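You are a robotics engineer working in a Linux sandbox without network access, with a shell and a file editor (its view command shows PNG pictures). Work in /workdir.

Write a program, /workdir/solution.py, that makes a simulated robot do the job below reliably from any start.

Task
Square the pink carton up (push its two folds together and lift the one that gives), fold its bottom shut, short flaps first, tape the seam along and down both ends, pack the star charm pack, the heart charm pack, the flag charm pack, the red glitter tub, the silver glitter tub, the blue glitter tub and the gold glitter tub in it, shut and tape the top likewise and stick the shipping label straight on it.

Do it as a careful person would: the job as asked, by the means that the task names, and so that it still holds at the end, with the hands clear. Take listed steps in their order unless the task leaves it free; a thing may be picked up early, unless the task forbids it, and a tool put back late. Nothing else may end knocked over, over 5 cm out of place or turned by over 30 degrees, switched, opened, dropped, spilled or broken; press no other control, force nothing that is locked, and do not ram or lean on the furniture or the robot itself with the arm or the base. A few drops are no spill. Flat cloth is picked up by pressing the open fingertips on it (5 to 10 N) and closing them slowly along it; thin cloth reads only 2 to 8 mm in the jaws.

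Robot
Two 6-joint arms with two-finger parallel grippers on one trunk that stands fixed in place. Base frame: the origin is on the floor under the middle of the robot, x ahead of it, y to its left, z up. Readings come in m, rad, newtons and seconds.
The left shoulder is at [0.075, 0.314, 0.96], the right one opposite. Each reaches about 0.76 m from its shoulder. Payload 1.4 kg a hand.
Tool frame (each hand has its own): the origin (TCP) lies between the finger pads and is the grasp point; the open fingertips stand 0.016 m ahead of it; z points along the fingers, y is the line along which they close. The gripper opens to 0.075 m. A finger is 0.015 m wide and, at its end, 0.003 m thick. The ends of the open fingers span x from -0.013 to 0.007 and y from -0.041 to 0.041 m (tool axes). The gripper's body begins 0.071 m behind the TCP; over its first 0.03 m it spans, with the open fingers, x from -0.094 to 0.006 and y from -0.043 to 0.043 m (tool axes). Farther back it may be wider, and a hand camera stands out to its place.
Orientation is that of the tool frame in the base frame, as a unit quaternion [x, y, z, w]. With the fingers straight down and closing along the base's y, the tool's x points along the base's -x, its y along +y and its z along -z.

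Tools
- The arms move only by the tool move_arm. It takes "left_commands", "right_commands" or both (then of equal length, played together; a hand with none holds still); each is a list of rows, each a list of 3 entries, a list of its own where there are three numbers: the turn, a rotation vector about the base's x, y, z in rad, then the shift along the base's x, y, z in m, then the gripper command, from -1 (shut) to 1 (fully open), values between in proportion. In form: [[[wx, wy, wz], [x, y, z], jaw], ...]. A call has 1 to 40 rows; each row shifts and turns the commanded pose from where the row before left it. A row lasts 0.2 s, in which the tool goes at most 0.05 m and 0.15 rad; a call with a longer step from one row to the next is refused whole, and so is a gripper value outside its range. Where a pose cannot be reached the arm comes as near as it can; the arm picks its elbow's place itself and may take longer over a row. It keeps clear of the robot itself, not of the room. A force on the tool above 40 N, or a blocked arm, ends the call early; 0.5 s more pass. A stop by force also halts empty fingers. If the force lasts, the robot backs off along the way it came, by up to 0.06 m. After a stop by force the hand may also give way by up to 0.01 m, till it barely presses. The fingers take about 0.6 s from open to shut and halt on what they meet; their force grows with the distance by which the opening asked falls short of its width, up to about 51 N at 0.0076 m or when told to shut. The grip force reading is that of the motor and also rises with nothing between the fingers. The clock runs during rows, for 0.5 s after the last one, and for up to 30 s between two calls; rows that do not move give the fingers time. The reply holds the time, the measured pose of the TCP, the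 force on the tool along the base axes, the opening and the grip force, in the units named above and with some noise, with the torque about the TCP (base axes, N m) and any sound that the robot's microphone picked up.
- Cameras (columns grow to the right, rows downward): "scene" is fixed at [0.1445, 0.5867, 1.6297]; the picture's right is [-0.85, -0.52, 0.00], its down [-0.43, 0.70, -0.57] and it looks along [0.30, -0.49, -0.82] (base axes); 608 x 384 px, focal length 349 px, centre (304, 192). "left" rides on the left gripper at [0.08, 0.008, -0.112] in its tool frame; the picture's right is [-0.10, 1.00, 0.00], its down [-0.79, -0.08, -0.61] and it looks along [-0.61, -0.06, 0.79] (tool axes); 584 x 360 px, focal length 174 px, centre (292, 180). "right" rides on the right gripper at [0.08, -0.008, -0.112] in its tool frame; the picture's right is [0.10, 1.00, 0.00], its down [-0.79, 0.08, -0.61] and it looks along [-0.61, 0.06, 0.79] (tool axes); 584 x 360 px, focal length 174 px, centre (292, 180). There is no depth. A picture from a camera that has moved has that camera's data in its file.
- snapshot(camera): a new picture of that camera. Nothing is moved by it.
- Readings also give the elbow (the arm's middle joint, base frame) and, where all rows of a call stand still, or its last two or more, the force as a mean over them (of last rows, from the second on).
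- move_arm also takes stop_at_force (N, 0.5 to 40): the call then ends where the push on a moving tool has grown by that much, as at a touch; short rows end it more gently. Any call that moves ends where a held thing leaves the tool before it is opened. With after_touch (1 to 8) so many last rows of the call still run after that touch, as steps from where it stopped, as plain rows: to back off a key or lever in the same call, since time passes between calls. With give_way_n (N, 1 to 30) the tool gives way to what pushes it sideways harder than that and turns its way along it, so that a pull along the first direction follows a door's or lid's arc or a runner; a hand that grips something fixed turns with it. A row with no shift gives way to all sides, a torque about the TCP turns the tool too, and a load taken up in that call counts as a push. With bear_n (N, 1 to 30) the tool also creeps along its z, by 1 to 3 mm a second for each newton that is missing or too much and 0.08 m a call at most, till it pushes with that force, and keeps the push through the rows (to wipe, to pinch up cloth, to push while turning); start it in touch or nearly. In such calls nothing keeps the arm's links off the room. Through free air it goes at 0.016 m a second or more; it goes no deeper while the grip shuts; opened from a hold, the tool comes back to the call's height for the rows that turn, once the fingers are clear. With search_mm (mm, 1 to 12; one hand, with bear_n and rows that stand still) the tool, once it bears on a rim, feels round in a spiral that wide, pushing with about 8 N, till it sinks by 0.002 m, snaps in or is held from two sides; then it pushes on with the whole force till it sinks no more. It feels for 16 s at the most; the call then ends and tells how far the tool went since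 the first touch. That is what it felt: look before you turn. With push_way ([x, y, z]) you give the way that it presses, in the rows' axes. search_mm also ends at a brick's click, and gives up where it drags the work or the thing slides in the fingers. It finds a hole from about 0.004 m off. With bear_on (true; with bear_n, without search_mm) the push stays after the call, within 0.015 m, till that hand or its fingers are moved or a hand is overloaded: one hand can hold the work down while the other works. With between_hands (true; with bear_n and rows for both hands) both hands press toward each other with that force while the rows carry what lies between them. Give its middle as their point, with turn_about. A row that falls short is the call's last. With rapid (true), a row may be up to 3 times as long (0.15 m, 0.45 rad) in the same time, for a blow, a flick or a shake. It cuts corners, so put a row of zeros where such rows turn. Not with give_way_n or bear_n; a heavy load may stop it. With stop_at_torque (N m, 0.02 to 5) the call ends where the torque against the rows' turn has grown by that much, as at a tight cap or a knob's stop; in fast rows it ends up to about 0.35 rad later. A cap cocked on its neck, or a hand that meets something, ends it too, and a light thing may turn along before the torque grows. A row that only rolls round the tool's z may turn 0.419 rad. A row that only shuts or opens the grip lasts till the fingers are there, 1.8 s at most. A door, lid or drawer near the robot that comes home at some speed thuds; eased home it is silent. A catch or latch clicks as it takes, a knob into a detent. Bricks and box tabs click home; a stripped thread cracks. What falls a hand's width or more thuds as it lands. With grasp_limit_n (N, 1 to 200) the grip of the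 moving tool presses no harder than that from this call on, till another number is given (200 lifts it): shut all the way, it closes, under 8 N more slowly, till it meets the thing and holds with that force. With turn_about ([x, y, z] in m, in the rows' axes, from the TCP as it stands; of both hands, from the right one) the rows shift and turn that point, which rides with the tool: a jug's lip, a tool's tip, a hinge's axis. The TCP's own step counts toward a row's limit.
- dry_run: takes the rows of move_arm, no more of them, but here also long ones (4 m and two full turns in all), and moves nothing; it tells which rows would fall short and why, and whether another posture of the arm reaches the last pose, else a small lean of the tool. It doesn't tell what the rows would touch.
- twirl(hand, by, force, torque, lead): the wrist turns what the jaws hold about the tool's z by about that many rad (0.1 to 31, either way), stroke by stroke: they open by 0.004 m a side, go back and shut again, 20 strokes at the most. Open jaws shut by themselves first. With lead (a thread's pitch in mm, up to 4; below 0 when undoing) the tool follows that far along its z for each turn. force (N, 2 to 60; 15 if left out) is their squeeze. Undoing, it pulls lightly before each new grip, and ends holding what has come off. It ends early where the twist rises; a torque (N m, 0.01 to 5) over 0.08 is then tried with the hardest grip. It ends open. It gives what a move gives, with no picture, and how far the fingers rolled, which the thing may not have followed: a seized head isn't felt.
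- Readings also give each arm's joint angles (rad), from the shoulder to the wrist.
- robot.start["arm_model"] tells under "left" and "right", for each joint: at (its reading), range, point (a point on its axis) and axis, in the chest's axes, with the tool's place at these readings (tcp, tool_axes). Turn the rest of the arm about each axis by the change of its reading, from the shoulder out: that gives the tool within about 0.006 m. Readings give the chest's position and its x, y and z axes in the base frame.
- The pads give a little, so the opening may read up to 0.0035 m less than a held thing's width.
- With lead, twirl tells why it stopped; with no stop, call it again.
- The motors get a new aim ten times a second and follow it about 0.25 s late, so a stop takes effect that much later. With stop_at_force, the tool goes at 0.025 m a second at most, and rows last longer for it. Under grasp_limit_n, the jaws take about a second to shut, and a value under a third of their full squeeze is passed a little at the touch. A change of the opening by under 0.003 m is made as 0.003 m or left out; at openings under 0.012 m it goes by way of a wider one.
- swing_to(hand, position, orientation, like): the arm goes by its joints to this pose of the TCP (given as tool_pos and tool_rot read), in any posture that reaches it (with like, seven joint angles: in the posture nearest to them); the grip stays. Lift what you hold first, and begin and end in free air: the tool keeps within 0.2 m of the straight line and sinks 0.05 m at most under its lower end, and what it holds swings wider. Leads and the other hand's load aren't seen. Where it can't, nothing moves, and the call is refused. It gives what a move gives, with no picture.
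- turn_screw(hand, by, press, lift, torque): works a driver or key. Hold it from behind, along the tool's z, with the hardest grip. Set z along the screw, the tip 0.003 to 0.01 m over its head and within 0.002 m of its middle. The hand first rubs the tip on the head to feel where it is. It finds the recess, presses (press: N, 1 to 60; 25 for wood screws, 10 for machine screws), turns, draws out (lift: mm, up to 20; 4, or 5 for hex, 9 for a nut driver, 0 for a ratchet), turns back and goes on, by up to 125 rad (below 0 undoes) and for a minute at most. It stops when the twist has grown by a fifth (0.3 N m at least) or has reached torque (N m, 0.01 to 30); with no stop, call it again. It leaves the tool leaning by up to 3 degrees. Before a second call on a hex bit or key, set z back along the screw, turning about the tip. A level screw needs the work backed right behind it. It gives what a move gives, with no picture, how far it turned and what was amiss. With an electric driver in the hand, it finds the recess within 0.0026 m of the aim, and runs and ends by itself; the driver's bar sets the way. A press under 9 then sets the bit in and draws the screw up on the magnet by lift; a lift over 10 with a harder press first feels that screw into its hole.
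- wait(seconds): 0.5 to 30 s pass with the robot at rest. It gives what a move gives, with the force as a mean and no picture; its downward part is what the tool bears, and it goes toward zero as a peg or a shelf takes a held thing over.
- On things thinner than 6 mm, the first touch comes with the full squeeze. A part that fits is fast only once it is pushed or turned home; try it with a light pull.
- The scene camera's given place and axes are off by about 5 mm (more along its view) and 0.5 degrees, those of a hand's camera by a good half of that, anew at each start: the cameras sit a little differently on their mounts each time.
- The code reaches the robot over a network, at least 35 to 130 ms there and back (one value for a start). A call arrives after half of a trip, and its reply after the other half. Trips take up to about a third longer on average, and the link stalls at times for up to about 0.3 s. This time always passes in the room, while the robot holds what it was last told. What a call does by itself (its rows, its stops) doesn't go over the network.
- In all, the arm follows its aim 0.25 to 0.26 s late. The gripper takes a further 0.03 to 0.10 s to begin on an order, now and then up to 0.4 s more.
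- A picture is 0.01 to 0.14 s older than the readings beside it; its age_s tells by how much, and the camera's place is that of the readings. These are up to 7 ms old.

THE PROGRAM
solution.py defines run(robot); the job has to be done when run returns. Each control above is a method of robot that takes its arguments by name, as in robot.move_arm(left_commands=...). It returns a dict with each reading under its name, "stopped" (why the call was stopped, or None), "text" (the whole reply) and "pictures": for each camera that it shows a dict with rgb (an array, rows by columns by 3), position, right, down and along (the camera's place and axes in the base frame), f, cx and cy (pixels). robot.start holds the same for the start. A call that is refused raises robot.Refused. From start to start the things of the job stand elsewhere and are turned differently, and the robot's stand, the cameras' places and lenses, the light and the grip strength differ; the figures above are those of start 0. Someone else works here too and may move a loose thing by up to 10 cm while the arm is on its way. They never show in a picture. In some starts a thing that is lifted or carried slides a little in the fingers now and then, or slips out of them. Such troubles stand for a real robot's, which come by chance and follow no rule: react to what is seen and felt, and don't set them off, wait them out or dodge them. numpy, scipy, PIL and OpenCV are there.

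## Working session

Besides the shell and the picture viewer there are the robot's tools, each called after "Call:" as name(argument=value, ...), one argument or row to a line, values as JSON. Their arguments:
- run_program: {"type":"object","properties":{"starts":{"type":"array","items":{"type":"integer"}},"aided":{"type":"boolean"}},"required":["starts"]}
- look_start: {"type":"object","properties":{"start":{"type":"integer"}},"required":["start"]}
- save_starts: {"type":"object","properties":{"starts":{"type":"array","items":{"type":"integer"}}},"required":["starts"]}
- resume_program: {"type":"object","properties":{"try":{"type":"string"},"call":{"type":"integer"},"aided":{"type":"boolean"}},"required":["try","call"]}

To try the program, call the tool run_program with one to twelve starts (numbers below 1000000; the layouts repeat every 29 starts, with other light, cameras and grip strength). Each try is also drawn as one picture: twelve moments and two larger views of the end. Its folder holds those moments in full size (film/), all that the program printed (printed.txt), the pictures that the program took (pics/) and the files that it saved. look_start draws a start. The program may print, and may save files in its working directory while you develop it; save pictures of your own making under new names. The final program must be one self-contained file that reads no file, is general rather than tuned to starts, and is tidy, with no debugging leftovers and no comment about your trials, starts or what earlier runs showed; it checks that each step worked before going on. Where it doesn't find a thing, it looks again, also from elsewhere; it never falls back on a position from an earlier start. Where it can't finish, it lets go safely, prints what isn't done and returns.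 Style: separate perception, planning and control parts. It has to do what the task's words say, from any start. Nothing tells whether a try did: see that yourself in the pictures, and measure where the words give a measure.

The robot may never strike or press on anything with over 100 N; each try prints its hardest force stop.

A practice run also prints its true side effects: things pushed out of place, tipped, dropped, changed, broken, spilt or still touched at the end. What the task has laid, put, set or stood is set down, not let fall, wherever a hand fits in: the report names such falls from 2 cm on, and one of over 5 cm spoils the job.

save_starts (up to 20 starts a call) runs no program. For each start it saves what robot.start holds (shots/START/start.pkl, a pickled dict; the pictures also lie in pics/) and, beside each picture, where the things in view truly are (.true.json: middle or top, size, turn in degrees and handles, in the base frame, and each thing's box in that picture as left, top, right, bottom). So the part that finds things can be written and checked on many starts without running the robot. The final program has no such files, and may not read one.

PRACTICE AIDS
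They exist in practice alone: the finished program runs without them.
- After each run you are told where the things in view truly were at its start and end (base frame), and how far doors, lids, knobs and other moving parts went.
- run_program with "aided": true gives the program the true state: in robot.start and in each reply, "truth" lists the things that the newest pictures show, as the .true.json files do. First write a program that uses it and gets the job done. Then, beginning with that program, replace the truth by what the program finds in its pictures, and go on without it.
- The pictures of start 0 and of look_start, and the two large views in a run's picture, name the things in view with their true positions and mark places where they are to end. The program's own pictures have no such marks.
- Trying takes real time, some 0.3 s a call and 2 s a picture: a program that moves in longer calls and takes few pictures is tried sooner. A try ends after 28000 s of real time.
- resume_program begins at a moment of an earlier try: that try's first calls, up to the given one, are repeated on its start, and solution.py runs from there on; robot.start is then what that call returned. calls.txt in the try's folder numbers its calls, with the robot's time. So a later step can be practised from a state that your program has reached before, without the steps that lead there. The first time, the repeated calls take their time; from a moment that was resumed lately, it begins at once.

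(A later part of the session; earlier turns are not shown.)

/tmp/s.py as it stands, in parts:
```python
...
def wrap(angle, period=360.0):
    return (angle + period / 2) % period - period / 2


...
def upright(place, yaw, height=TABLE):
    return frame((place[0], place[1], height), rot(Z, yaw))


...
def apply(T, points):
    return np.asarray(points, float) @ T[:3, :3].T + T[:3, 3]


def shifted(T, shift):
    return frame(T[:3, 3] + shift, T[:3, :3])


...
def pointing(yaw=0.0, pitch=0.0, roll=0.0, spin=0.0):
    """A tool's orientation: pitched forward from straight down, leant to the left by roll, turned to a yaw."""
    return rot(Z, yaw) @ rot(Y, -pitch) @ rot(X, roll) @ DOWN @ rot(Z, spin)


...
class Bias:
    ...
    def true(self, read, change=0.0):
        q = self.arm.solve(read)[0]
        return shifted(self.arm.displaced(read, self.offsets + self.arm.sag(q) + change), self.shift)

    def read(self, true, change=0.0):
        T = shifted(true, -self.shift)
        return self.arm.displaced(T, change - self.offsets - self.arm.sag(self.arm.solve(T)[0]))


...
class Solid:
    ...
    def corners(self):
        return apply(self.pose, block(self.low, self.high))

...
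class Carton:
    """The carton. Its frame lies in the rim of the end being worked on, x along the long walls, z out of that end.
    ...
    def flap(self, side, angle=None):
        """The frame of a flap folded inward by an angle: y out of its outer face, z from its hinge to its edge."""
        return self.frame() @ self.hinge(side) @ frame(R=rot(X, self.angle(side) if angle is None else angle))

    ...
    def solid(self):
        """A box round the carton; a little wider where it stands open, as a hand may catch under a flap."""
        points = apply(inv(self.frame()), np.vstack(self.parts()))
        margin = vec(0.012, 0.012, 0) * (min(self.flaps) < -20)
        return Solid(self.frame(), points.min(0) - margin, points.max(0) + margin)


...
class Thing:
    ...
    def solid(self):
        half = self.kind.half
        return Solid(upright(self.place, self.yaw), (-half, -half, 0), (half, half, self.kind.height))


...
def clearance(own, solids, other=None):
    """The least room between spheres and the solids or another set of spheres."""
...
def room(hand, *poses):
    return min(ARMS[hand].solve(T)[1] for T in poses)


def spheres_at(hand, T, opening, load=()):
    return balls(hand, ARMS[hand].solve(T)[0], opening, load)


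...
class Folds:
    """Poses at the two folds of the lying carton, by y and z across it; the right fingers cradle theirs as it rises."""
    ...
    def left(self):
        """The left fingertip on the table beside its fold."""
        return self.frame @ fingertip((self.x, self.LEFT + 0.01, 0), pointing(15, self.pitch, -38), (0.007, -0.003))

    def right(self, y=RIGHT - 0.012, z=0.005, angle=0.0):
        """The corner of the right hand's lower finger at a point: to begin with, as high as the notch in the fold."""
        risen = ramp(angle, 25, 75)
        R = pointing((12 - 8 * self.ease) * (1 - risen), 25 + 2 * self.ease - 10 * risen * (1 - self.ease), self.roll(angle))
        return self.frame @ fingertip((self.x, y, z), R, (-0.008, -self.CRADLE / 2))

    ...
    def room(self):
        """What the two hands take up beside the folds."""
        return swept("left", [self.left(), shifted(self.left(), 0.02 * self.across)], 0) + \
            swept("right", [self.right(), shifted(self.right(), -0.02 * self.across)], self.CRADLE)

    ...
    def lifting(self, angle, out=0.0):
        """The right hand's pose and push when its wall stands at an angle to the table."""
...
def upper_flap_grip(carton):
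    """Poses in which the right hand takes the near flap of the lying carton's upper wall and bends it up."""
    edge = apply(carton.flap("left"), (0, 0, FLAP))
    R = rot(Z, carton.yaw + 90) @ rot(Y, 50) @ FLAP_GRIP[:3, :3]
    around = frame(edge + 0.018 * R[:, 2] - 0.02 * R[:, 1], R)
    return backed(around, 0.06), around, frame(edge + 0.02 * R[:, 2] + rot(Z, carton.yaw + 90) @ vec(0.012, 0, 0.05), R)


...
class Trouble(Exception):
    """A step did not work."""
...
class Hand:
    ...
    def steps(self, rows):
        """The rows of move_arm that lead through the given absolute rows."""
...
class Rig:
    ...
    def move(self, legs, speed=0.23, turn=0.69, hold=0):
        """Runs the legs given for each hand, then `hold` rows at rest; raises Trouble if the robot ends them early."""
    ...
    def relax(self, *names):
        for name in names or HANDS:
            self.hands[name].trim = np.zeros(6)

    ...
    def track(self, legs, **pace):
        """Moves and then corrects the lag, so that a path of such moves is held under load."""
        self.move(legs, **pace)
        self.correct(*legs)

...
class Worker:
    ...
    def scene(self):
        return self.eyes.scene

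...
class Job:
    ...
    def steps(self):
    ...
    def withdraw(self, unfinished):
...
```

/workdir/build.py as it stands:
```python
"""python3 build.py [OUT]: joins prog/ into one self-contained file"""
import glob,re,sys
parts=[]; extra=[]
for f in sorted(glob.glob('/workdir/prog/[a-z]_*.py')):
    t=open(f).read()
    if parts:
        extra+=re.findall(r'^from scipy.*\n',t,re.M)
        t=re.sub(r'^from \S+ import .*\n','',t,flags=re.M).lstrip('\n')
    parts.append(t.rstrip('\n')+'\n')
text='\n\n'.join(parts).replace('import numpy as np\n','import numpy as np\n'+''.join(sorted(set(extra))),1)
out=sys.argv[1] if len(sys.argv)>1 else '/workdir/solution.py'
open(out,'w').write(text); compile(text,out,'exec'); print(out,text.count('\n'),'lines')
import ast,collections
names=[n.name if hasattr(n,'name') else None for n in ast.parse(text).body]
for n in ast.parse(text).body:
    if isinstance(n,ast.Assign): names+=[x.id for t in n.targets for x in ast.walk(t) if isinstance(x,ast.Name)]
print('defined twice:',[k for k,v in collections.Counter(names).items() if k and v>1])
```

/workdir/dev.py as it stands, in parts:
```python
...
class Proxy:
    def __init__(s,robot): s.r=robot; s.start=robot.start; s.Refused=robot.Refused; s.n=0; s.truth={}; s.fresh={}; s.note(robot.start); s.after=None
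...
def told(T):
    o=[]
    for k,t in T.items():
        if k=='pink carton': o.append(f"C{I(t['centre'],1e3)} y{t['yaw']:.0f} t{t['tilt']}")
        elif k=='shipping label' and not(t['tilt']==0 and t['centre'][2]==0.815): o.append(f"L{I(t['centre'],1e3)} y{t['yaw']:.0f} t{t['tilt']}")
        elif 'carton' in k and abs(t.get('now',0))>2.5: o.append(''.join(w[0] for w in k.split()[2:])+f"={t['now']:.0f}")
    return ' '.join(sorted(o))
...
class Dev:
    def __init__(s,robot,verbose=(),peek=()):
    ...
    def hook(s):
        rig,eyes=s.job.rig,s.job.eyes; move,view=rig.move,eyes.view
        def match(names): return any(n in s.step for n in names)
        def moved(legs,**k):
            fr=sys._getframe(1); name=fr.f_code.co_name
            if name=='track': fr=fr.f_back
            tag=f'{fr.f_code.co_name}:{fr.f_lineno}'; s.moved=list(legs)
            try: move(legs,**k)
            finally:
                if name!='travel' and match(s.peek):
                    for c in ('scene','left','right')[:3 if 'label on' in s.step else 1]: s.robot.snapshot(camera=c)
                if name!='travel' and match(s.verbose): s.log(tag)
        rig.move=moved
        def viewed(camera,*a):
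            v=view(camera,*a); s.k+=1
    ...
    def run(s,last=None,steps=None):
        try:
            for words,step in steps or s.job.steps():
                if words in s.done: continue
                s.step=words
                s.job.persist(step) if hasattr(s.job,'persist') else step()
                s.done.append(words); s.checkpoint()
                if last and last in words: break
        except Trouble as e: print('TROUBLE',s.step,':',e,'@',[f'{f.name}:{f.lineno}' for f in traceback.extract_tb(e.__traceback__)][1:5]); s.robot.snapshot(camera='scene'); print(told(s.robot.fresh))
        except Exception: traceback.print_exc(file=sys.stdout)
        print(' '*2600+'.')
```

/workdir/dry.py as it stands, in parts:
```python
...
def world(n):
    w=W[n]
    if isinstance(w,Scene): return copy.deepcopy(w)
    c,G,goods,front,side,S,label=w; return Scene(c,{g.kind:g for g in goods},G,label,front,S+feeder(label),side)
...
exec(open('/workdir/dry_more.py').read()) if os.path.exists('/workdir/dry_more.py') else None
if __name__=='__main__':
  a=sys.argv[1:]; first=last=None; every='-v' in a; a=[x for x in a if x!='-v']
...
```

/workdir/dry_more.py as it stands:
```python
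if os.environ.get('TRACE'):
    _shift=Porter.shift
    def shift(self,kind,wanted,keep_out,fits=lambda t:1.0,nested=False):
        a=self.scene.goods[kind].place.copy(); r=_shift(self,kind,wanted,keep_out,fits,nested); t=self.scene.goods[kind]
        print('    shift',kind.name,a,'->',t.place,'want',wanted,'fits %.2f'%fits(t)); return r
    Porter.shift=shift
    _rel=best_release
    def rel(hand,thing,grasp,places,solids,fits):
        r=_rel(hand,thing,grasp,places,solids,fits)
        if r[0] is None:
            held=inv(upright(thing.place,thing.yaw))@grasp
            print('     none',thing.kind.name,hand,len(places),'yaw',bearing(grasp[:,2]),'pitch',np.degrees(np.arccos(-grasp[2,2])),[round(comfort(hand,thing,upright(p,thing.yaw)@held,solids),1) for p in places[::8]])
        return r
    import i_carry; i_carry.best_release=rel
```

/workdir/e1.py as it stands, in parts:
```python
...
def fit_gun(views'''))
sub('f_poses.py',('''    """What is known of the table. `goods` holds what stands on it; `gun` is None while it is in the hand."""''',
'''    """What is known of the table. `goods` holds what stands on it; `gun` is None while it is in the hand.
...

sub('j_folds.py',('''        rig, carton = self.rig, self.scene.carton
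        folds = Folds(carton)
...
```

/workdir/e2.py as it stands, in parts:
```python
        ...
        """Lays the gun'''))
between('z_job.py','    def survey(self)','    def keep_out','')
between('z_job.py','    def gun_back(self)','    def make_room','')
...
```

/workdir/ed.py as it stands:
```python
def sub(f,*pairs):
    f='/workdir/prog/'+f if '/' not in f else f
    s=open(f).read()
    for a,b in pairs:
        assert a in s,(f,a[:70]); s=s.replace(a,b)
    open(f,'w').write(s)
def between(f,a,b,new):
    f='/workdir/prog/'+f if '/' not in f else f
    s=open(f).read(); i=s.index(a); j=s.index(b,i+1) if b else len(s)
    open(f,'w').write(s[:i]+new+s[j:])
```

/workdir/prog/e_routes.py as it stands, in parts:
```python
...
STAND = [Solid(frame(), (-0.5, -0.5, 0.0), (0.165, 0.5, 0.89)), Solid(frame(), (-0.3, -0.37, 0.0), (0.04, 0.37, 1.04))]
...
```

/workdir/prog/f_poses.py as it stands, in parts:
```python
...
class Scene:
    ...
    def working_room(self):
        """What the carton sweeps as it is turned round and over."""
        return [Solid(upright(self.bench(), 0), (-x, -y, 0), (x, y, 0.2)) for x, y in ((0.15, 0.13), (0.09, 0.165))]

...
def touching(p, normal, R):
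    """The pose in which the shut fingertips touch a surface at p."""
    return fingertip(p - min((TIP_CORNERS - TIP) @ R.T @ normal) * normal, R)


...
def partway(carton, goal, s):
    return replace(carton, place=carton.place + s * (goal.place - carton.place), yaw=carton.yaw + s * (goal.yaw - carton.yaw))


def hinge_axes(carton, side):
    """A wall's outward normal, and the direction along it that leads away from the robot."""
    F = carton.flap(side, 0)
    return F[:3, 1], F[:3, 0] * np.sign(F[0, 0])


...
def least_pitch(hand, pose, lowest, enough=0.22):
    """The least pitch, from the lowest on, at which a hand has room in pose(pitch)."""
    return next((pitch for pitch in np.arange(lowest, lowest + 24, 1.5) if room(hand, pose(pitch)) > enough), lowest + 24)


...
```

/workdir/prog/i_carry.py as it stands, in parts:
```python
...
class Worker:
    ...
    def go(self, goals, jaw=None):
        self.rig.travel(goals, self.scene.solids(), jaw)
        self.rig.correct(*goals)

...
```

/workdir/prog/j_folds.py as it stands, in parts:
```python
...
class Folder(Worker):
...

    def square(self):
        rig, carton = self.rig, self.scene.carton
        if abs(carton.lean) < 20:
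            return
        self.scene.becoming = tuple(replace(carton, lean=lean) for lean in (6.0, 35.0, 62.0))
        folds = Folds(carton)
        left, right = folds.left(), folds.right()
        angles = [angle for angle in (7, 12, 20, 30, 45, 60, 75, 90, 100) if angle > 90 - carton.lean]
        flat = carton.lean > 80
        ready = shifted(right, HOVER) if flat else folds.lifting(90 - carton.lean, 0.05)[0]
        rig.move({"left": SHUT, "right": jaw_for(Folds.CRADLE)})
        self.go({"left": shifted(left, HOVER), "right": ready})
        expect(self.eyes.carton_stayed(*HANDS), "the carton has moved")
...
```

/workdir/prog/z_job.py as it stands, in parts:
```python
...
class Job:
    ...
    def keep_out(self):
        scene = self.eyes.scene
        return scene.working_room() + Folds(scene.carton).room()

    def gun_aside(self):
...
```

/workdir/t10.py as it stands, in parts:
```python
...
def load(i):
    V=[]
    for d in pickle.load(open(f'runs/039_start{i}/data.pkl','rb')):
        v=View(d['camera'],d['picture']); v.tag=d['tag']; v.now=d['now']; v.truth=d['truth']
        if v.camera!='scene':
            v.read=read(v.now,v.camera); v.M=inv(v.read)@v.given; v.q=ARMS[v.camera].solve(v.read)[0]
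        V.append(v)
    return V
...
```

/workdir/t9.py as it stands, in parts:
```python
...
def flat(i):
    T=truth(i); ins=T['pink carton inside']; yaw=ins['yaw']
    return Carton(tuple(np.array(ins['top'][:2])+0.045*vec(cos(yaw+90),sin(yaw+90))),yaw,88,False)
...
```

```bash
cd /workdir; (FAULT=0.02 OMP_NUM_THREADS=1 timeout 200 python3 dry.py 10 2>&1 | grep -v "@" | cut -c1-150 | tail -50) & 
grep -n "def balls" -A22 prog/b_things.py; OMP_NUM_THREADS=1 python3 - <<'E'
import sys; sys.argv=['x']; exec(open('/workdir/dry.py').read().split("if __name__")[0])
import glob,json
for n in W:
    sc=world(n); c=replace(sc.carton,lean=6.0); b,a,t=upper_flap_grip(c)
    print(n,c.place,round(c.yaw),'front %.2f'%sc.front,'around',a[:3,3],[round(clearance(spheres_at('right',T,0.075),STAND),3) for T in (b,a,t)],[round(room('right',T),2) for T in (b,a,t)])
E
wait
```

```text
15:def balls(hand, q, opening, load=()):
16-    """Spheres (x, y, z, radius) that wrap a forearm, its hand and what it carries."""
17-    _, elbow, pitch, centre, T = ARMS[hand].links(q)
18-    fingers = [(FINGER_BALLS + [0, opening / 2, 0, 0]) * [1, side, 1, 1] for side in (1, -1)]
19-    local = np.vstack([HAND_BALLS, *fingers, np.reshape(load, (-1, 4))])
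20-    arm = [[*(elbow + s * (pitch - elbow)), 0.045] for s in np.linspace(0, 1, 5)] + [[*centre, 0.045]]
21-    return np.vstack([np.column_stack([apply(T, local[:, :3]), local[:, 3]]), arm])
22-
23-
24-def finger_parts(opening):
25-    """The two fingers as a camera sees them, each in two convex pieces, in the tool's frame."""
26-    def section(depth, thickness):
27-        return block((-0.008 - 0.93 * depth, 0.0006, 0.016 - depth), (0.004, thickness, 0.016 - depth))[::2]
28-
29-    tip, middle, root = section(0, 0.003), section(0.025, 0.0077), section(0.062, 0.023)
30-    return [(np.vstack(ends) + Y * opening / 2) * [1, side, 1] for side in (1, -1) for ends in ((tip, middle), (middle, root))]
31-
32-
33-def hand_parts(opening):
34-    roots = [block((-0.07, opening / 2, -0.072), (0.0, opening / 2 + 0.024, -0.046)) * [1, side, 1] for side in (1, -1)]
35-    body = [block((-0.094, -0.05, -0.095), (-0.004, 0.05, -0.062)), block((-0.075, -0.03, -0.15), (-0.01, 0.03, -0.09))]
36-    return finger_parts(opening) + roots + body
37-
0 [ 0.514 -0.09 ] -95 front 0.29 around [ 0.413 -0.097  0.894] [np.float64(0.142), np.float64(0.146), np.float64(0.148)] [np.float64(0.98), np.float64(1.02), np.float64(1.02)]
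1 [ 0.523 -0.234] -90 front 0.33 around [ 0.423 -0.25   0.894] [np.float64(0.112), np.float64(0.127), np.float64(0.126)] [np.float64(0.63), np.float64(0.63), np.float64(0.71)]
4 [ 0.453 -0.23 ] -109 front 0.23 around [ 0.353 -0.212  0.894] [np.float64(0.103), np.float64(0.102), np.float64(0.123)] [np.float64(0.76), np.float64(0.68), np.float64(0.77)]
6 [ 0.423 -0.186] -90 front 0.24 around [ 0.323 -0.202  0.894] [np.float64(0.066), np.float64(0.072), np.float64(0.087)] [np.float64(0.53), np.float64(0.45), np.float64(0.55)]
7 [ 0.333 -0.264] -76 front 0.21 around [ 0.239 -0.304  0.894] [np.float64(-0.083), np.float64(-0.043), np.float64(-0.034)] [np.float64(0.13), np.float64(0.13), np.float64(0.27)]
8 [ 0.482 -0.243] -83 front 0.37 around [ 0.384 -0.271  0.894] [np.float64(0.078), np.float64(0.093), np.float64(0.098)] [np.float64(0.47), np.float64(0.44), np.float64(0.53)]
10 [ 0.522 -0.135] -90 front 0.33 around [ 0.422 -0.151  0.894] [np.float64(0.133), np.float64(0.141), np.float64(0.143)] [np.float64(0.85), np.float64(0.85), np.float64(0.92)]
14 [ 0.546 -0.274] -104 front 0.33 around [ 0.445 -0.266  0.894] [np.float64(0.132), np.float64(0.146), np.float64(0.145)] [np.float64(0.79), np.float64(0.79), np.float64(0.87)]
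19 [ 0.52 -0.22] -83 front 0.33 around [ 0.422 -0.248  0.894] [np.float64(0.106), np.float64(0.123), np.float64(0.122)] [np.float64(0.59), np.float64(0.6), np.float64(0.65)]
20 [ 0.533 -0.274] -87 front 0.33 around [ 0.433 -0.294  0.894] [np.float64(0.109), np.float64(0.126), np.float64(0.124)] [np.float64(0.6), np.float64(0.58), np.float64(0.58)]
24 [ 0.501 -0.235] -92 front 0.37 around [ 0.401 -0.247  0.894] [np.float64(0.103), np.float64(0.118), np.float64(0.119)] [np.float64(0.59), np.float64(0.58), np.float64(0.66)]
28 [ 0.399 -0.203] -73 front 0.29 around [ 0.308 -0.248  0.894] [np.float64(0.035), np.float64(0.039), np.float64(0.053)] [np.float64(0.34), np.float64(0.23), np.float64(0.35)]
   fault at ['make_room', 'make_room', 'clear', '<genexpr>']
Trying again: the arm was stopped: force.
   fault at ['recover', 'carton_anew', 'carton', 'travel']
Trying again: the arm was stopped: force.
   fault at ['make_room', 'make_room', 'clear', '<genexpr>']
10

t=59 cpu=3
   TROUBLE make room: the arm was stopped: force ['persist:76', 'make_room:51', 'make_room:165']
```

```bash
cd /workdir; OMP_NUM_THREADS=1 python3 - <<'E'
import sys; sys.argv=['x']; exec(open('/workdir/dry.py').read().split("if __name__")[0])
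import glob,json
for n in range(29):
    f=glob.glob(f'shots/{n}/pics/*scene*.true.json')
    if not f: continue
    T=json.load(open(f[0])); T=T if isinstance(T,list) else T.get('things',T)
    t=[t for t in T if t['name']=='pink carton']
    if not t: print(n,'-'); continue
    t=t[0]; c=Carton(vec(*t['centre'][:2]),wrap(t['yaw']+90,180)-90,6.0,standing=False); b,a,u=upper_flap_grip(c)
    F=Folds(replace(c,lean=88.))
    print(n,c.place,round(c.yaw),'stand %.3f %.2f'%(min(clearance(spheres_at('right',P,0.075),STAND) for P in (b,a,u)),min(room('right',P) for P in (b,a,u))),
      'square L %.3f R %.3f'%(clearance(spheres_at('left',F.left(),0),STAND),min(clearance(spheres_at('right',P,0.05),STAND) for P in [F.right()]+[F.lifting(x)[0] for x in (30,60,90,138)])),'room %.2f %.2f'%(room('left',F.left(),shifted(F.left(),HOVER)),min(room('right',P) for P in [F.right()]+[F.lifting(x)[0] for x in (30,60,90,138)])))
sc=world(4); F=Folds(sc.carton); B=spheres_at('left',shifted(F.left(),-0.008*Z),0)
for s in sc.clutter: print(s.corners().min(0),s.corners().max(0),clearance(B,[s]))
print(B[1]); print(HAND_BALLS)
E
```

```text
0 [ 0.515 -0.09 ] -95 stand 0.142 0.98 square L 0.190 R 0.149 room 1.13 0.71
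1 [ 0.525 -0.235] -90 stand 0.113 0.64 square L 0.169 R 0.150 room 0.94 0.16
2 -
3 [ 0.437 -0.142] -91 stand 0.076 0.62 square L 0.120 R 0.116 room 1.12 0.51
4 -
5 [ 0.504 -0.208] -79 stand 0.094 0.54 square L 0.132 R 0.156 room 1.03 0.18
6 [ 0.425 -0.185] -90 stand 0.067 0.46 square L 0.109 R 0.117 room 1.19 0.33
7 -
8 [ 0.485 -0.244] -83 stand 0.079 0.45 square L 0.129 R 0.144 room 1.05 0.16
9 [ 0.495 -0.134] -87 stand 0.121 0.73 square L 0.147 R 0.166 room 1.21 0.35
10 [ 0.525 -0.135] -90 stand 0.133 0.86 square L 0.184 R 0.189 room 1.14 0.39
11 [ 0.477 -0.186] -86 stand 0.096 0.54 square L 0.132 R 0.153 room 1.17 0.19
12 [ 0.443 -0.225] -87 stand 0.070 0.38 square L 0.112 R 0.127 room 1.12 0.16
13 [ 0.533 -0.14 ] -90 stand 0.135 0.86 square L 0.190 R 0.183 room 1.11 0.34
14 [ 0.548 -0.272] -103 stand 0.132 0.79 square L 0.127 R 0.154 room 0.35 0.26
15 [ 0.444 -0.24 ] -88 stand 0.067 0.37 square L 0.116 R 0.124 room 1.12 0.17
16 -
17 [ 0.449 -0.149] -77 stand 0.082 0.46 square L 0.089 R 0.139 room 0.97 0.18
18 [ 0.405 -0.112] -87 stand 0.053 0.60 square L 0.087 R 0.108 room 0.89 0.54
19 [ 0.522 -0.22 ] -83 stand 0.107 0.60 square L 0.161 R 0.156 room 1.07 0.22
20 [ 0.536 -0.272] -87 stand 0.110 0.58 square L 0.153 R 0.146 room 0.74 0.27
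21 [ 0.494 -0.222] -84 stand 0.090 0.51 square L 0.137 R 0.154 room 1.10 0.18
22 -
23 [ 0.528 -0.268] -86 stand 0.105 0.57 square L 0.157 R 0.142 room 0.84 0.22
24 [ 0.503 -0.235] -92 stand 0.104 0.58 square L 0.168 R 0.161 room 1.02 0.20
25 [ 0.431 -0.277] -97 stand 0.067 0.35 square L 0.136 R 0.104 room 0.99 0.16
26 [ 0.422 -0.236] -95 stand 0.067 0.39 square L 0.123 R 0.097 room 1.12 0.27
27 -
28 [ 0.4   -0.202] -73 stand 0.037 0.23 square L 0.046 R 0.103 room 0.84 0.15
[ 0.362 -0.886  0.74 ] [ 0.43  -0.802  0.84 ] 0.6890501063708304
[0.362 0.214 0.74 ] [0.438 0.29  0.815] 0.17692309093826647
[0.574 0.186 0.74 ] [0.662 0.254 0.815] 0.16633071797099347
[ 0.606 -0.526  0.709] [ 0.797 -0.122  1.035] 0.08182312945116815
[ 0.555 -0.056  0.74 ] [0.69  0.065 0.815] -0.021528770888070214
[ 0.534 -0.021  0.808] [0.588 0.047 0.82 ] -0.009236727664160765
[ 0.55  -0.035  0.814  0.027]
[[-0.074 -0.026 -0.08   0.027]
 [-0.074  0.026 -0.08   0.027]
 [-0.016 -0.026 -0.08   0.027]
 [-0.016  0.026 -0.08   0.027]
 [-0.044  0.    -0.105  0.045]
 [-0.044  0.    -0.14   0.043]
 [ 0.03   0.    -0.125  0.022]
 [ 0.085  0.    -0.12   0.028]]
```

```bash
cd /workdir; cat > e3.py <<'E'
from ed import *
sub('f_poses.py',('''def hinge_axes(carton, side):''','''def squaring_place(scene):
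    """The flat carton, slid as little as gives the hands room at its folds and at its near flap."""
    usual = replace(scene.carton, place=vec(max(0.43, scene.front + 0.15), -0.2), yaw=-90.0)
    for share, margin in ((0, 0.0), (0.5, 0.015), (0.75, 0.015)):
        carton = partway(scene.carton, usual, share)
        left = spheres_at("left", Folds(carton).left(), 0)
        right = np.vstack([spheres_at("right", T, 0.075) for T in upper_flap_grip(replace(carton, lean=6.0))])
        if min(clearance(left, STAND + scene.clutter), clearance(right, STAND) - 0.02) > margin:
            return carton
    return usual


def sliding(carton, hand, height=0.0):
    """A hand's shut fingertips on the flat carton, toward its own side."""
    point = apply(upright(carton.place, carton.yaw + 90), (0, 0.12 * SIDE[hand] - SHORT / 2, 2 * BOARD + height))
    return touching(point, Z, pointing(-35 * SIDE[hand], 25 if hand == "left" else 5))


def hinge_axes(carton, side):'''))
sub('j_folds.py',('''    def square(self):
        rig, carton = self.rig, self.scene.carton
        if abs(carton.lean) < 20:
            return
''','''    def slide(self, goal):
        """Draws the flat carton over the table under the fingertips of both hands."""
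        rig, carton = self.rig, self.scene.carton
        self.go({hand: sliding(carton, hand, 0.06) for hand in HANDS}, SHUT)
        rig.track({hand: sliding(carton, hand, 0.012) for hand in HANDS}, speed=0.1)
        rig.move({hand: (sliding(carton, hand), -5 * Z) for hand in HANDS}, speed=0.04)
        self.scene.becoming = (goal,)
        for share in (0.3, 0.65, 1.0):
            rig.track({hand: (sliding(partway(carton, goal, share), hand), -5 * Z) for hand in HANDS}, speed=0.06)
        rig.relax()
        rig.move({hand: sliding(goal, hand, 0.05) for hand in HANDS}, speed=0.1)
        self.eyes.carton(goal, lean=0)

    def square(self):
        if abs(self.scene.carton.lean) < 20:
            return
        if self.scene.carton.lean > 80 and apart(goal := squaring_place(self.scene), self.scene.carton):
            self.slide(goal)
        rig, carton = self.rig, self.scene.carton
'''))
sub('f_poses.py',('''def squaring_place(scene):''','''def apart(carton, other):
    return np.linalg.norm(carton.place - other.place) > 0.01 or abs(carton.yaw - other.yaw) > 3


def squaring_place(scene):'''))
sub('z_job.py',('''        return scene.working_room() + Folds(scene.carton).room()
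''','''        flat = squaring_place(scene)
        return scene.working_room() + Folds(flat).room() + ([flat.solid()] if apart(flat, scene.carton) else [])
'''))
E
python3 e3.py; OMP_NUM_THREADS=1 python3 - <<'E'
import sys; sys.argv=['x']; exec(open('/workdir/dry.py').read().split("if __name__")[0])
for n in W:
    sc=world(n); g=squaring_place(sc); print(n,sc.carton.place,round(sc.carton.yaw),'->',g.place,round(g.yaw),apart(g,sc.carton))
E
(OMP_NUM_THREADS=1 python3 dry.py -l "bottom up" 4 7 0 28 2>&1 | cut -c1-170 ) & (FAULT=0.006 OMP_NUM_THREADS=1 timeout 250 python3 dry.py 10 19 2>&1 | grep -v "@\|Trying again: the arm was" | cut -c1-150 | tail -40); wait
```

```text
0 [ 0.514 -0.09 ] -95 -> [ 0.514 -0.09 ] -95 False
1 [ 0.523 -0.234] -90 -> [ 0.523 -0.234] -90 False
4 [ 0.453 -0.23 ] -109 -> [ 0.436 -0.207] -95 True
6 [ 0.423 -0.186] -90 -> [ 0.423 -0.186] -90 False
7 [ 0.333 -0.264] -76 -> [ 0.406 -0.216] -86 True
8 [ 0.482 -0.243] -83 -> [ 0.482 -0.243] -83 False
10 [ 0.522 -0.135] -90 -> [ 0.522 -0.135] -90 False
14 [ 0.546 -0.274] -104 -> [ 0.546 -0.274] -104 False
19 [ 0.52 -0.22] -83 -> [ 0.52 -0.22] -83 False
20 [ 0.533 -0.274] -87 -> [ 0.533 -0.274] -87 False
24 [ 0.501 -0.235] -92 -> [ 0.501 -0.235] -92 False
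28 [ 0.399 -0.203] -73 -> [ 0.399 -0.203] -73 False
4

t=52 cpu=2
   make room: clutter 0.004@descend:25/l11
   TROUBLE square the carton up: the left hand can't reach where it has to go ['square:28', 'slide:14', 'go:19']
7

t=130 cpu=7
   square the carton up: things -0.008@square:52
0

t=112 cpu=5
   square the carton up: clutter 0.001@square:40/l1
28  t=104 cpu=6
   fault at ['gun_aside', 'make_room', 'carry_to', 'take']
   fault at ['square', 'move', 'play']
10
shfrsbg
t=959 cpu=48
   fault at ['make_room', 'make_room', 'clear', '<genexpr>']
   fault at ['start_long_flap', 'track', 'move', 'play']
   fault at ['pack', '<genexpr>', 'bring', 'shift']
   fault at ['pack', '<genexpr>', 'bring', 'shift']
   fault at ['fold_long_flaps', 'track', 'move', 'play']
19
shfrsbg
t=1131 cpu=48
```

```bash
cd /workdir; python3 - <<'E'
from ed import *
between('f_poses.py','def sliding(','def hinge_axes','''def sliding(carton, hand, height=0.0):
    """A hand's shut fingertips on the flat carton, toward its own side."""
    def pose(pitch, height):
        point = apply(upright(carton.place, carton.yaw + 90), (-0.015, 0.145 * SIDE[hand] - SHORT / 2, 2 * BOARD + height))
        return touching(point, Z, pointing(-40 * SIDE[hand], pitch))

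    return pose(least_pitch(hand, lambda pitch: pose(pitch, 0.06), 20 if hand == "left" else 5), height)


''')
E
(OMP_NUM_THREADS=1 python3 dry.py -l "bottom up" 4 7 2>&1 | cut -c1-170 ); sed -n 50,54p prog/j_folds.py; cat pp.sh
```

```text
4

t=112 cpu=4
   make room: clutter 0.004@descend:25/l11
7

t=130 cpu=6
   square the carton up: things -0.008@square:52
        for first in range(0, len(angles), 2):
            lifts = [folds.lifting(angle) for angle in angles[first:first + 2]]
            rig.move({"left": [(left, -(push @ inward) * inward - 8 * Z) for _, push in lifts], "right": lifts}, speed=0.1)
        rig.move({"right": folds.lifting(108)})
        rig.relax("left")
#!/bin/bash
cat runs/$1*/printed.txt | sed 's/ [lrfb][bt]f=\(90\|89\|88\)//g; s/ [lrb]w=[0-9]*//g' | cut -c1-${2:-200} | grep -v '^ *\.\?$'
```

```bash
cd /workdir; df -h /workdir | tail -1; du -sh runs; python3 - <<'E'
from ed import *
sub('./dev.py',("        rig,eyes=s.job.rig,s.job.eyes; move,view=rig.move,eyes.view\n","""        rig,eyes=s.job.rig,s.job.eyes; move,view=rig.move,eyes.view
        def init(e,why):
            Exception.__init__(e,why); print(f'\\n## TROUBLE call {s.robot.n} t={rig.now["time"]:.0f} {s.step}:',why[:120],[f'{f.name}:{f.lineno}' for f in traceback.extract_stack() if '/prog/' in f.filename][1:6],flush=True)
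        Trouble.__init__=init
"""),
("        print(' '*2600+'.')","""        if not last and not steps:
            s.step='withdraw'
            try: s.job.withdraw(len(s.done)<len(s.job.steps()))
            except Exception: traceback.print_exc(file=sys.stdout)
        print(' '*2600+'.')"""))
E
cat > solution.py <<'E'
import sys; sys.path.insert(0,'/workdir')
from dev import *
def run(robot): Dev(robot,verbose=('',),peek=('tape','long flap','lay the carton','stand','label','square')).run()
E
cp -r prog prog_b1
```

```text
/dev/vda        252G  3.7G   78G   5% /
1.6G	runs
```

Call:
run_program(
  starts=[2,4,7,10,14,16,18,22,24,25,27,28],
  aided=true,
)

```text
start 2: the program ran to its end; ended at 1608 s after 1439 calls; force stops 1, the hardest at 44 N; side effects: parcel label is still touched; picture: runs/058_start2/film.png
truly, at the start (base frame, m): star charm pack middle [0.278, 0.175, 0.753], turned 107.0 degrees; pink carton inside top [0.38, -0.185, 0.818], turned -90.0 degrees; heart charm pack middle [0.382, 0.172, 0.753], turned -5.0 degrees; flag charm pack middle [0.398, -0.009, 0.753], turned -2.0 degrees; red glitter tub middle [0.486, 0.159, 0.758], turned -143.0 degrees; silver glitter tub middle [0.497, 0.038, 0.758], turned -173.0 degrees; blue glitter tub middle [0.531, -0.043, 0.758], turned 168.0 degrees; gold glitter tub middle [0.308, 0.011, 0.758], turned -171.0 degrees; shipping label middle [0.573, 0.07, 0.815], turned -90.0 degrees; pink carton left bottom flap middle [0.34, -0.15, 0.748], turned to 0.0 degrees (shut 90.0, open 0.0); pink carton front bottom flap middle [0.336, -0.185, 0.742], turned to 0.0 degrees (shut 90.0, open 0.0); pink carton left wall middle [0.425, -0.15, 0.748], turned to 2.0 degrees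 (shut 90.0, open 0.0); pink carton left top flap middle [0.51, -0.15, 0.748], turned to 0.0 degrees (shut 90.0, open 0.0); pink carton front top flap middle [0.514, -0.185, 0.742], turned to 0.0 degrees (shut 90.0, open 0.0); pink carton back bottom flap middle [0.336, -0.335, 0.751], turned to 0.0 degrees (shut 90.0, open 0.0); ball of twine middle [0.4, 0.3, 0.775], turned 40.0 degrees
truly, at the end (base frame, m): pink carton middle [0.491, -0.085, 0.792], turned -34.0 degrees; shipping label middle [0.299, 0.422, 0.925], turned 0.0 degrees; ball of twine middle [0.4, 0.3, 0.775], turned 40.0 degrees; pink carton back wall middle [0.404, -0.212, 0.792], turned to 89.4 degrees (shut 90.0, open 0.0); pink carton back top flap middle [0.425, -0.18, 0.843], turned to 90.2 degrees (shut 90.0, open 0.0); blue tape gun middle [0.444, -0.577, 0.769], turned 10.0 degrees; pink carton right top flap middle [0.509, -0.189, 0.839], turned to 90.0 degrees (shut 90.0, open 0.0); pink carton left top flap middle [0.386, -0.108, 0.839], turned to 90.0 degrees (shut 90.0, open 0.0); pink carton front top flap middle [0.47, -0.117, 0.843], turned to 90.3 degrees (shut 90.0, open 0.0); pink carton left wall middle [0.354, -0.086, 0.792], turned to 90.6 degrees (shut 90.0, open 0.0); ball of twine middle [0.61, 0.27, 0.775], turned 0.0 degrees; carton leaflet middle [0.667, -0.281, 0.887], turned -91.0 degrees; pink carton front bottom flap middle [0.47, -0.117, 0.742], turned to 90.0 degrees (shut 90.0, open 0.0); pen pot middle [0.39, -0.795, 0.789], turned 0.0 degrees
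truly, parts that move: pink carton left bottom flap turns from 90 (shut) to 0 (open) degrees: 0 at the start, 0 to 130 on the way, 89.7 at the end; pink carton front bottom flap turns from 90 (shut) to 0 (open) degrees: 0 at the start, -6.6 to 90.3 on the way, 90 at the end; pink carton left wall turns from 90 (shut) to 0 (open) degrees: 2 at the start, 2 to 135 on the way, 90.6 at the end; pink carton left top flap turns from 90 (shut) to 0 (open) degrees: 0 at the start, -60.9 to 122.9 on the way, 90 at the end; pink carton front top flap turns from 90 (shut) to 0 (open) degrees: 0 at the start, -10.5 to 90.3 on the way, 90.3 at the end; pink carton back bottom flap turns from 90 (shut) to 0 (open) degrees: 0 at the start, -38.3 to 90.3 on the way, 90 at the end; pink carton right bottom flap turns from 90 (shut) to 0 (open) degrees: -0 at the start, -0 to 136.6 on the way, 89.7 at the end; pink carton right wall turns from 90 (shut) to 0 (open) degrees: 2 at the start, 2 to 135 on the way, 90.6 at the end
                                                                                                                                                                                                                                                                                                                                                                                                                                                                                                                                                                                                                                                                                                                                                                                                                                                                                                                                                                                                                                                                                                                                                                                                                                                                                                                                                                                                                               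                                                                                                                                                                                                                                                                                                                                                                                                                                                                                                                                                                                                                                                                                                                                                                                                                                                                                                                                                                                                                                                                                                                                                                   .

start 4: the program ran to its end; ended at 581 s after 589 calls; force stops 1, the hardest at 46 N; side effects: none; picture: runs/058_start4/film.png
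truly, at the start (base frame, m): star charm pack middle [0.423, 0.026, 0.753], turned -105.0 degrees; pink carton inside top [0.414, -0.215, 0.818], turned -109.0 degrees; heart charm pack middle [0.43, 0.13, 0.753], turned -78.0 degrees; flag charm pack middle [0.49, -0.065, 0.753], turned -175.0 degrees; red glitter tub middle [0.501, 0.116, 0.758], turned 80.0 degrees; silver glitter tub middle [0.269, -0.16, 0.758], turned -9.0 degrees; blue glitter tub middle [0.32, 0.071, 0.758], turned 123.0 degrees; gold glitter tub middle [0.291, -0.072, 0.758], turned -95.0 degrees; shipping label middle [0.589, 0.011, 0.815], turned -97.0 degrees; pink carton left bottom flap middle [0.387, -0.169, 0.748], turned to 0.0 degrees (shut 90.0, open 0.0); pink carton front bottom flap middle [0.372, -0.201, 0.742], turned to 0.0 degrees (shut 90.0, open 0.0); pink carton left wall middle [0.467, -0.196, 0.748], turned to 2.0 degrees (shut 90.0, open 0.0); pink carton back bottom flap middle [0.324, -0.342, 0.751], turned to 0.0 degrees (shut 90.0, open 0.0); ball of twine middle [0.4, 0.25, 0.775], turned 40.0 degrees; pink carton back wall middle [0.408, -0.371, 0.751], turned to 178.0 degrees (shut 90.0, open 0.0); pink carton right bottom flap middle [0.316, -0.377, 0.744], turned to -0.0 degrees (shut 90.0, open 0.0)
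truly, at the end (base frame, m): pink carton middle [0.528, -0.084, 0.866], turned 157.0 degrees; star charm pack middle [0.51, 0.2, 0.753], turned -90.0 degrees; pink carton inside top [0.498, -0.155, 0.911], turned 157.0 degrees; heart charm pack middle [0.43, 0.13, 0.753], turned -78.0 degrees; flag charm pack middle [0.336, 0.156, 0.753], turned -146.0 degrees; red glitter tub middle [0.501, 0.116, 0.758], turned 80.0 degrees; silver glitter tub middle [0.265, -0.159, 0.758], turned -8.0 degrees; blue glitter tub middle [0.32, 0.071, 0.758], turned 123.0 degrees; gold glitter tub middle [0.511, 0.276, 0.758], turned -80.0 degrees; shipping label middle [0.589, 0.011, 0.815], turned -97.0 degrees; pink carton back wall middle [0.467, -0.225, 0.866], turned to 90.4 degrees (shut 90.0, open 0.0); ball of twine middle [0.4, 0.25, 0.775], turned 40.0 degrees; pink carton back bottom flap middle [0.482, -0.19, 0.917], turned to 90.2 degrees (shut 90.0, open 0.0); pink carton back top flap middle [0.467, -0.224, 0.778], turned to 1.4 degrees (shut 90.0, open 0.0); pink carton right bottom flap middle [0.429, -0.126, 0.913], turned to 90.0 degrees (shut 90.0, open 0.0); pink carton right wall middle [0.394, -0.111, 0.866], turned to 89.6 degrees (shut 90.0, open 0.0)
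truly, parts that move: pink carton left bottom flap turns from 90 (shut) to 0 (open) degrees: 0 at the start, 0 to 129.3 on the way, 90 at the end; pink carton front bottom flap turns from 90 (shut) to 0 (open) degrees: 0 at the start, -4.4 to 90.3 on the way, 90.3 at the end; pink carton left wall turns from 90 (shut) to 0 (open) degrees: 2 at the start, 2 to 135 on the way, 89.6 at the end; pink carton back bottom flap turns from 90 (shut) to 0 (open) degrees: 0 at the start, -41.5 to 90.3 on the way, 90.2 at the end; pink carton back wall turns from 90 (shut) to 0 (open) degrees: 178 at the start, 45 to 178 on the way, 90.4 at the end; pink carton right bottom flap turns from 90 (shut) to 0 (open) degrees: -0 at the start, -0 to 139.5 on the way, 90 at the end; pink carton right wall turns from 90 (shut) to 0 (open) degrees: 2 at the start, 2 to 135 on the way, 89.6 at the end; pink carton right top flap turns from 90 (shut) to 0 (open) degrees: -0 at the start, -0 to -0 on the way, -0 at the end
                                                                                                                                                                                                                                                                                                                                                                                                                                                                                                                                                                                                                                                                                                                                                                                                                                                                                                                                                                                                                                                                                                                                                                                                                                                                                                                                                                                                                                        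                                                                                                                                                                                                                                                                                                                                                                                                                                                                                                                                                                                                                                                                                                                                                                                                                                                                                                                                                                                                                                                                                                                                                          .

start 7: the program ran to its end; ended at 652 s after 613 calls; force stops 1, the hardest at 46 N; side effects: none; picture: runs/058_start7/film.png
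truly, at the start (base frame, m): star charm pack middle [0.508, 0.215, 0.753], turned 100.0 degrees; pink carton inside top [0.293, -0.275, 0.818], turned -75.0 degrees; heart charm pack middle [0.412, 0.144, 0.753], turned 86.0 degrees; flag charm pack middle [0.486, -0.038, 0.753], turned -72.0 degrees; red glitter tub middle [0.33, -0.01, 0.758], turned -74.0 degrees; silver glitter tub middle [0.517, -0.157, 0.758], turned -49.0 degrees; blue glitter tub middle [0.324, 0.059, 0.758], turned 174.0 degrees; gold glitter tub middle [0.39, -0.076, 0.758], turned -161.0 degrees; shipping label middle [0.571, 0.065, 0.815], turned -90.0 degrees; pink carton left wall middle [0.327, -0.23, 0.748], turned to 2.0 degrees (shut 90.0, open 0.0); pink carton left bottom flap middle [0.245, -0.251, 0.748], turned to 0.0 degrees (shut 90.0, open 0.0); pink carton left top flap middle [0.409, -0.209, 0.748], turned to 0.0 degrees (shut 90.0, open 0.0); ball of twine middle [0.4, 0.25, 0.775], turned 40.0 degrees; pink carton front bottom flap middle [0.25, -0.286, 0.742], turned to 0.0 degrees (shut 90.0, open 0.0); pink carton front top flap middle [0.422, -0.242, 0.742], turned to 0.0 degrees (shut 90.0, open 0.0); pink carton back wall middle [0.373, -0.409, 0.751], turned to 178.0 degrees (shut 90.0, open 0.0)
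truly, at the end (base frame, m): pink carton middle [0.498, -0.049, 0.866], turned 144.0 degrees; star charm pack middle [0.508, 0.215, 0.753], turned 100.0 degrees; pink carton inside top [0.453, -0.111, 0.91], turned 144.0 degrees; heart charm pack middle [0.412, 0.144, 0.753], turned 86.0 degrees; red glitter tub middle [0.33, -0.01, 0.758], turned -74.0 degrees; silver glitter tub middle [0.343, 0.13, 0.758], turned -64.0 degrees; blue glitter tub middle [0.324, 0.059, 0.758], turned 174.0 degrees; gold glitter tub middle [0.407, 0.064, 0.758], turned -161.0 degrees; shipping label middle [0.571, 0.065, 0.815], turned -90.0 degrees; ball of twine middle [0.4, 0.25, 0.775], turned 40.0 degrees; pink carton back wall middle [0.407, -0.173, 0.866], turned to 90.3 degrees (shut 90.0, open 0.0); pink carton back bottom flap middle [0.429, -0.142, 0.916], turned to 90.3 degrees (shut 90.0, open 0.0); pink carton back top flap middle [0.403, -0.177, 0.777], turned to -8.2 degrees (shut 90.0, open 0.0); pink carton left bottom flap middle [0.512, -0.154, 0.913], turned to 90.0 degrees (shut 90.0, open 0.0); blue tape gun middle [0.39, -0.692, 0.769], turned 14.0 degrees; pink carton left wall middle [0.543, -0.177, 0.866], turned to 89.7 degrees (shut 90.0, open 0.0)
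truly, parts that move: pink carton left wall turns from 90 (shut) to 0 (open) degrees: 2 at the start, 2 to 135 on the way, 89.7 at the end; pink carton left bottom flap turns from 90 (shut) to 0 (open) degrees: 0 at the start, 0 to 129.1 on the way, 90 at the end; pink carton left top flap turns from 90 (shut) to 0 (open) degrees: 0 at the start, 0 to 1.1 on the way, 0.8 at the end; pink carton front bottom flap turns from 90 (shut) to 0 (open) degrees: 0 at the start, -12.5 to 90.3 on the way, 89.8 at the end; pink carton front top flap turns from 90 (shut) to 0 (open) degrees: 0 at the start, 0 to 0 on the way, 0 at the end; pink carton back wall turns from 90 (shut) to 0 (open) degrees: 178 at the start, 45 to 178 on the way, 90.3 at the end; pink carton back bottom flap turns from 90 (shut) to 0 (open) degrees: 0 at the start, -40.9 to 90.3 on the way, 90.3 at the end; pink carton right bottom flap turns from 90 (shut) to 0 (open) degrees: -0 at the start, -0 to 129.4 on the way, 90 at the end
                                                                                                                                                                                                                                                                                                                                                                                                                                                                                                                                                                                                                                                                                                                                                                                                                                                                                                                                                                                                                                                                                                                                                                                                                                                                                                                                                                                                                                         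                                                                                                                                                                                                                                                                                                                                                                                                                                                                                                                                                                                                                                                                                                                                                                                                                                                                                                                                                                                                                                                                                                                                                         .

start 10: the program ran to its end; ended at 552 s after 498 calls; force stops 1, the hardest at 40 N; side effects: none; picture: runs/058_start10/film.png
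truly, at the start (base frame, m): pink carton middle [0.525, -0.135, 0.742], turned -90.0 degrees; star charm pack middle [0.608, 0.064, 0.753], turned 97.0 degrees; pink carton inside top [0.48, -0.135, 0.818], turned -90.0 degrees; heart charm pack middle [0.48, 0.141, 0.753], turned 152.0 degrees; flag charm pack middle [0.499, 0.049, 0.753], turned 60.0 degrees; red glitter tub middle [0.576, 0.169, 0.758], turned -143.0 degrees; silver glitter tub middle [0.391, 0.151, 0.758], turned -126.0 degrees; blue glitter tub middle [0.662, 0.222, 0.758], turned -32.0 degrees; gold glitter tub middle [0.388, 0.042, 0.758], turned 94.0 degrees; shipping label middle [0.673, 0.12, 0.815], turned -90.0 degrees; pink carton left bottom flap middle [0.44, -0.1, 0.748], turned to 0.0 degrees (shut 90.0, open 0.0); pink carton front bottom flap middle [0.436, -0.135, 0.742], turned to 0.0 degrees (shut 90.0, open 0.0); pink carton back bottom flap middle [0.436, -0.285, 0.751], turned to 0.0 degrees (shut 90.0, open 0.0); ball of twine middle [0.5, 0.35, 0.775], turned 40.0 degrees; pink carton left wall middle [0.525, -0.1, 0.748], turned to 2.0 degrees (shut 90.0, open 0.0); pink carton right bottom flap middle [0.44, -0.32, 0.744], turned to -0.0 degrees (shut 90.0, open 0.0)
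truly, at the end (base frame, m): pink carton middle [0.582, -0.087, 0.866], turned 157.0 degrees; heart charm pack middle [0.489, 0.171, 0.753], turned 153.0 degrees; flag charm pack middle [0.535, 0.246, 0.753], turned 60.0 degrees; red glitter tub middle [0.576, 0.169, 0.758], turned -143.0 degrees; silver glitter tub middle [0.391, 0.151, 0.758], turned -126.0 degrees; blue glitter tub middle [0.662, 0.222, 0.758], turned -32.0 degrees; gold glitter tub middle [0.426, 0.234, 0.758], turned 94.0 degrees; shipping label middle [0.673, 0.12, 0.815], turned -90.0 degrees; ball of twine middle [0.5, 0.35, 0.775], turned 40.0 degrees; blue tape gun middle [0.425, -0.627, 0.769], turned 43.0 degrees; pink carton back wall middle [0.522, -0.229, 0.866], turned to 89.8 degrees (shut 90.0, open 0.0); pink carton back bottom flap middle [0.533, -0.204, 0.943], turned to 46.4 degrees (shut 90.0, open 0.0); pink carton right bottom flap middle [0.484, -0.129, 0.915], turned to 87.4 degrees (shut 90.0, open 0.0); pink carton back top flap middle [0.522, -0.229, 0.778], turned to -0.5 degrees (shut 90.0, open 0.0); pink carton right wall middle [0.449, -0.114, 0.866], turned to 90.2 degrees (shut 90.0, open 0.0); pink carton right top flap middle [0.449, -0.114, 0.782], turned to -0.0 degrees (shut 90.0, open 0.0)
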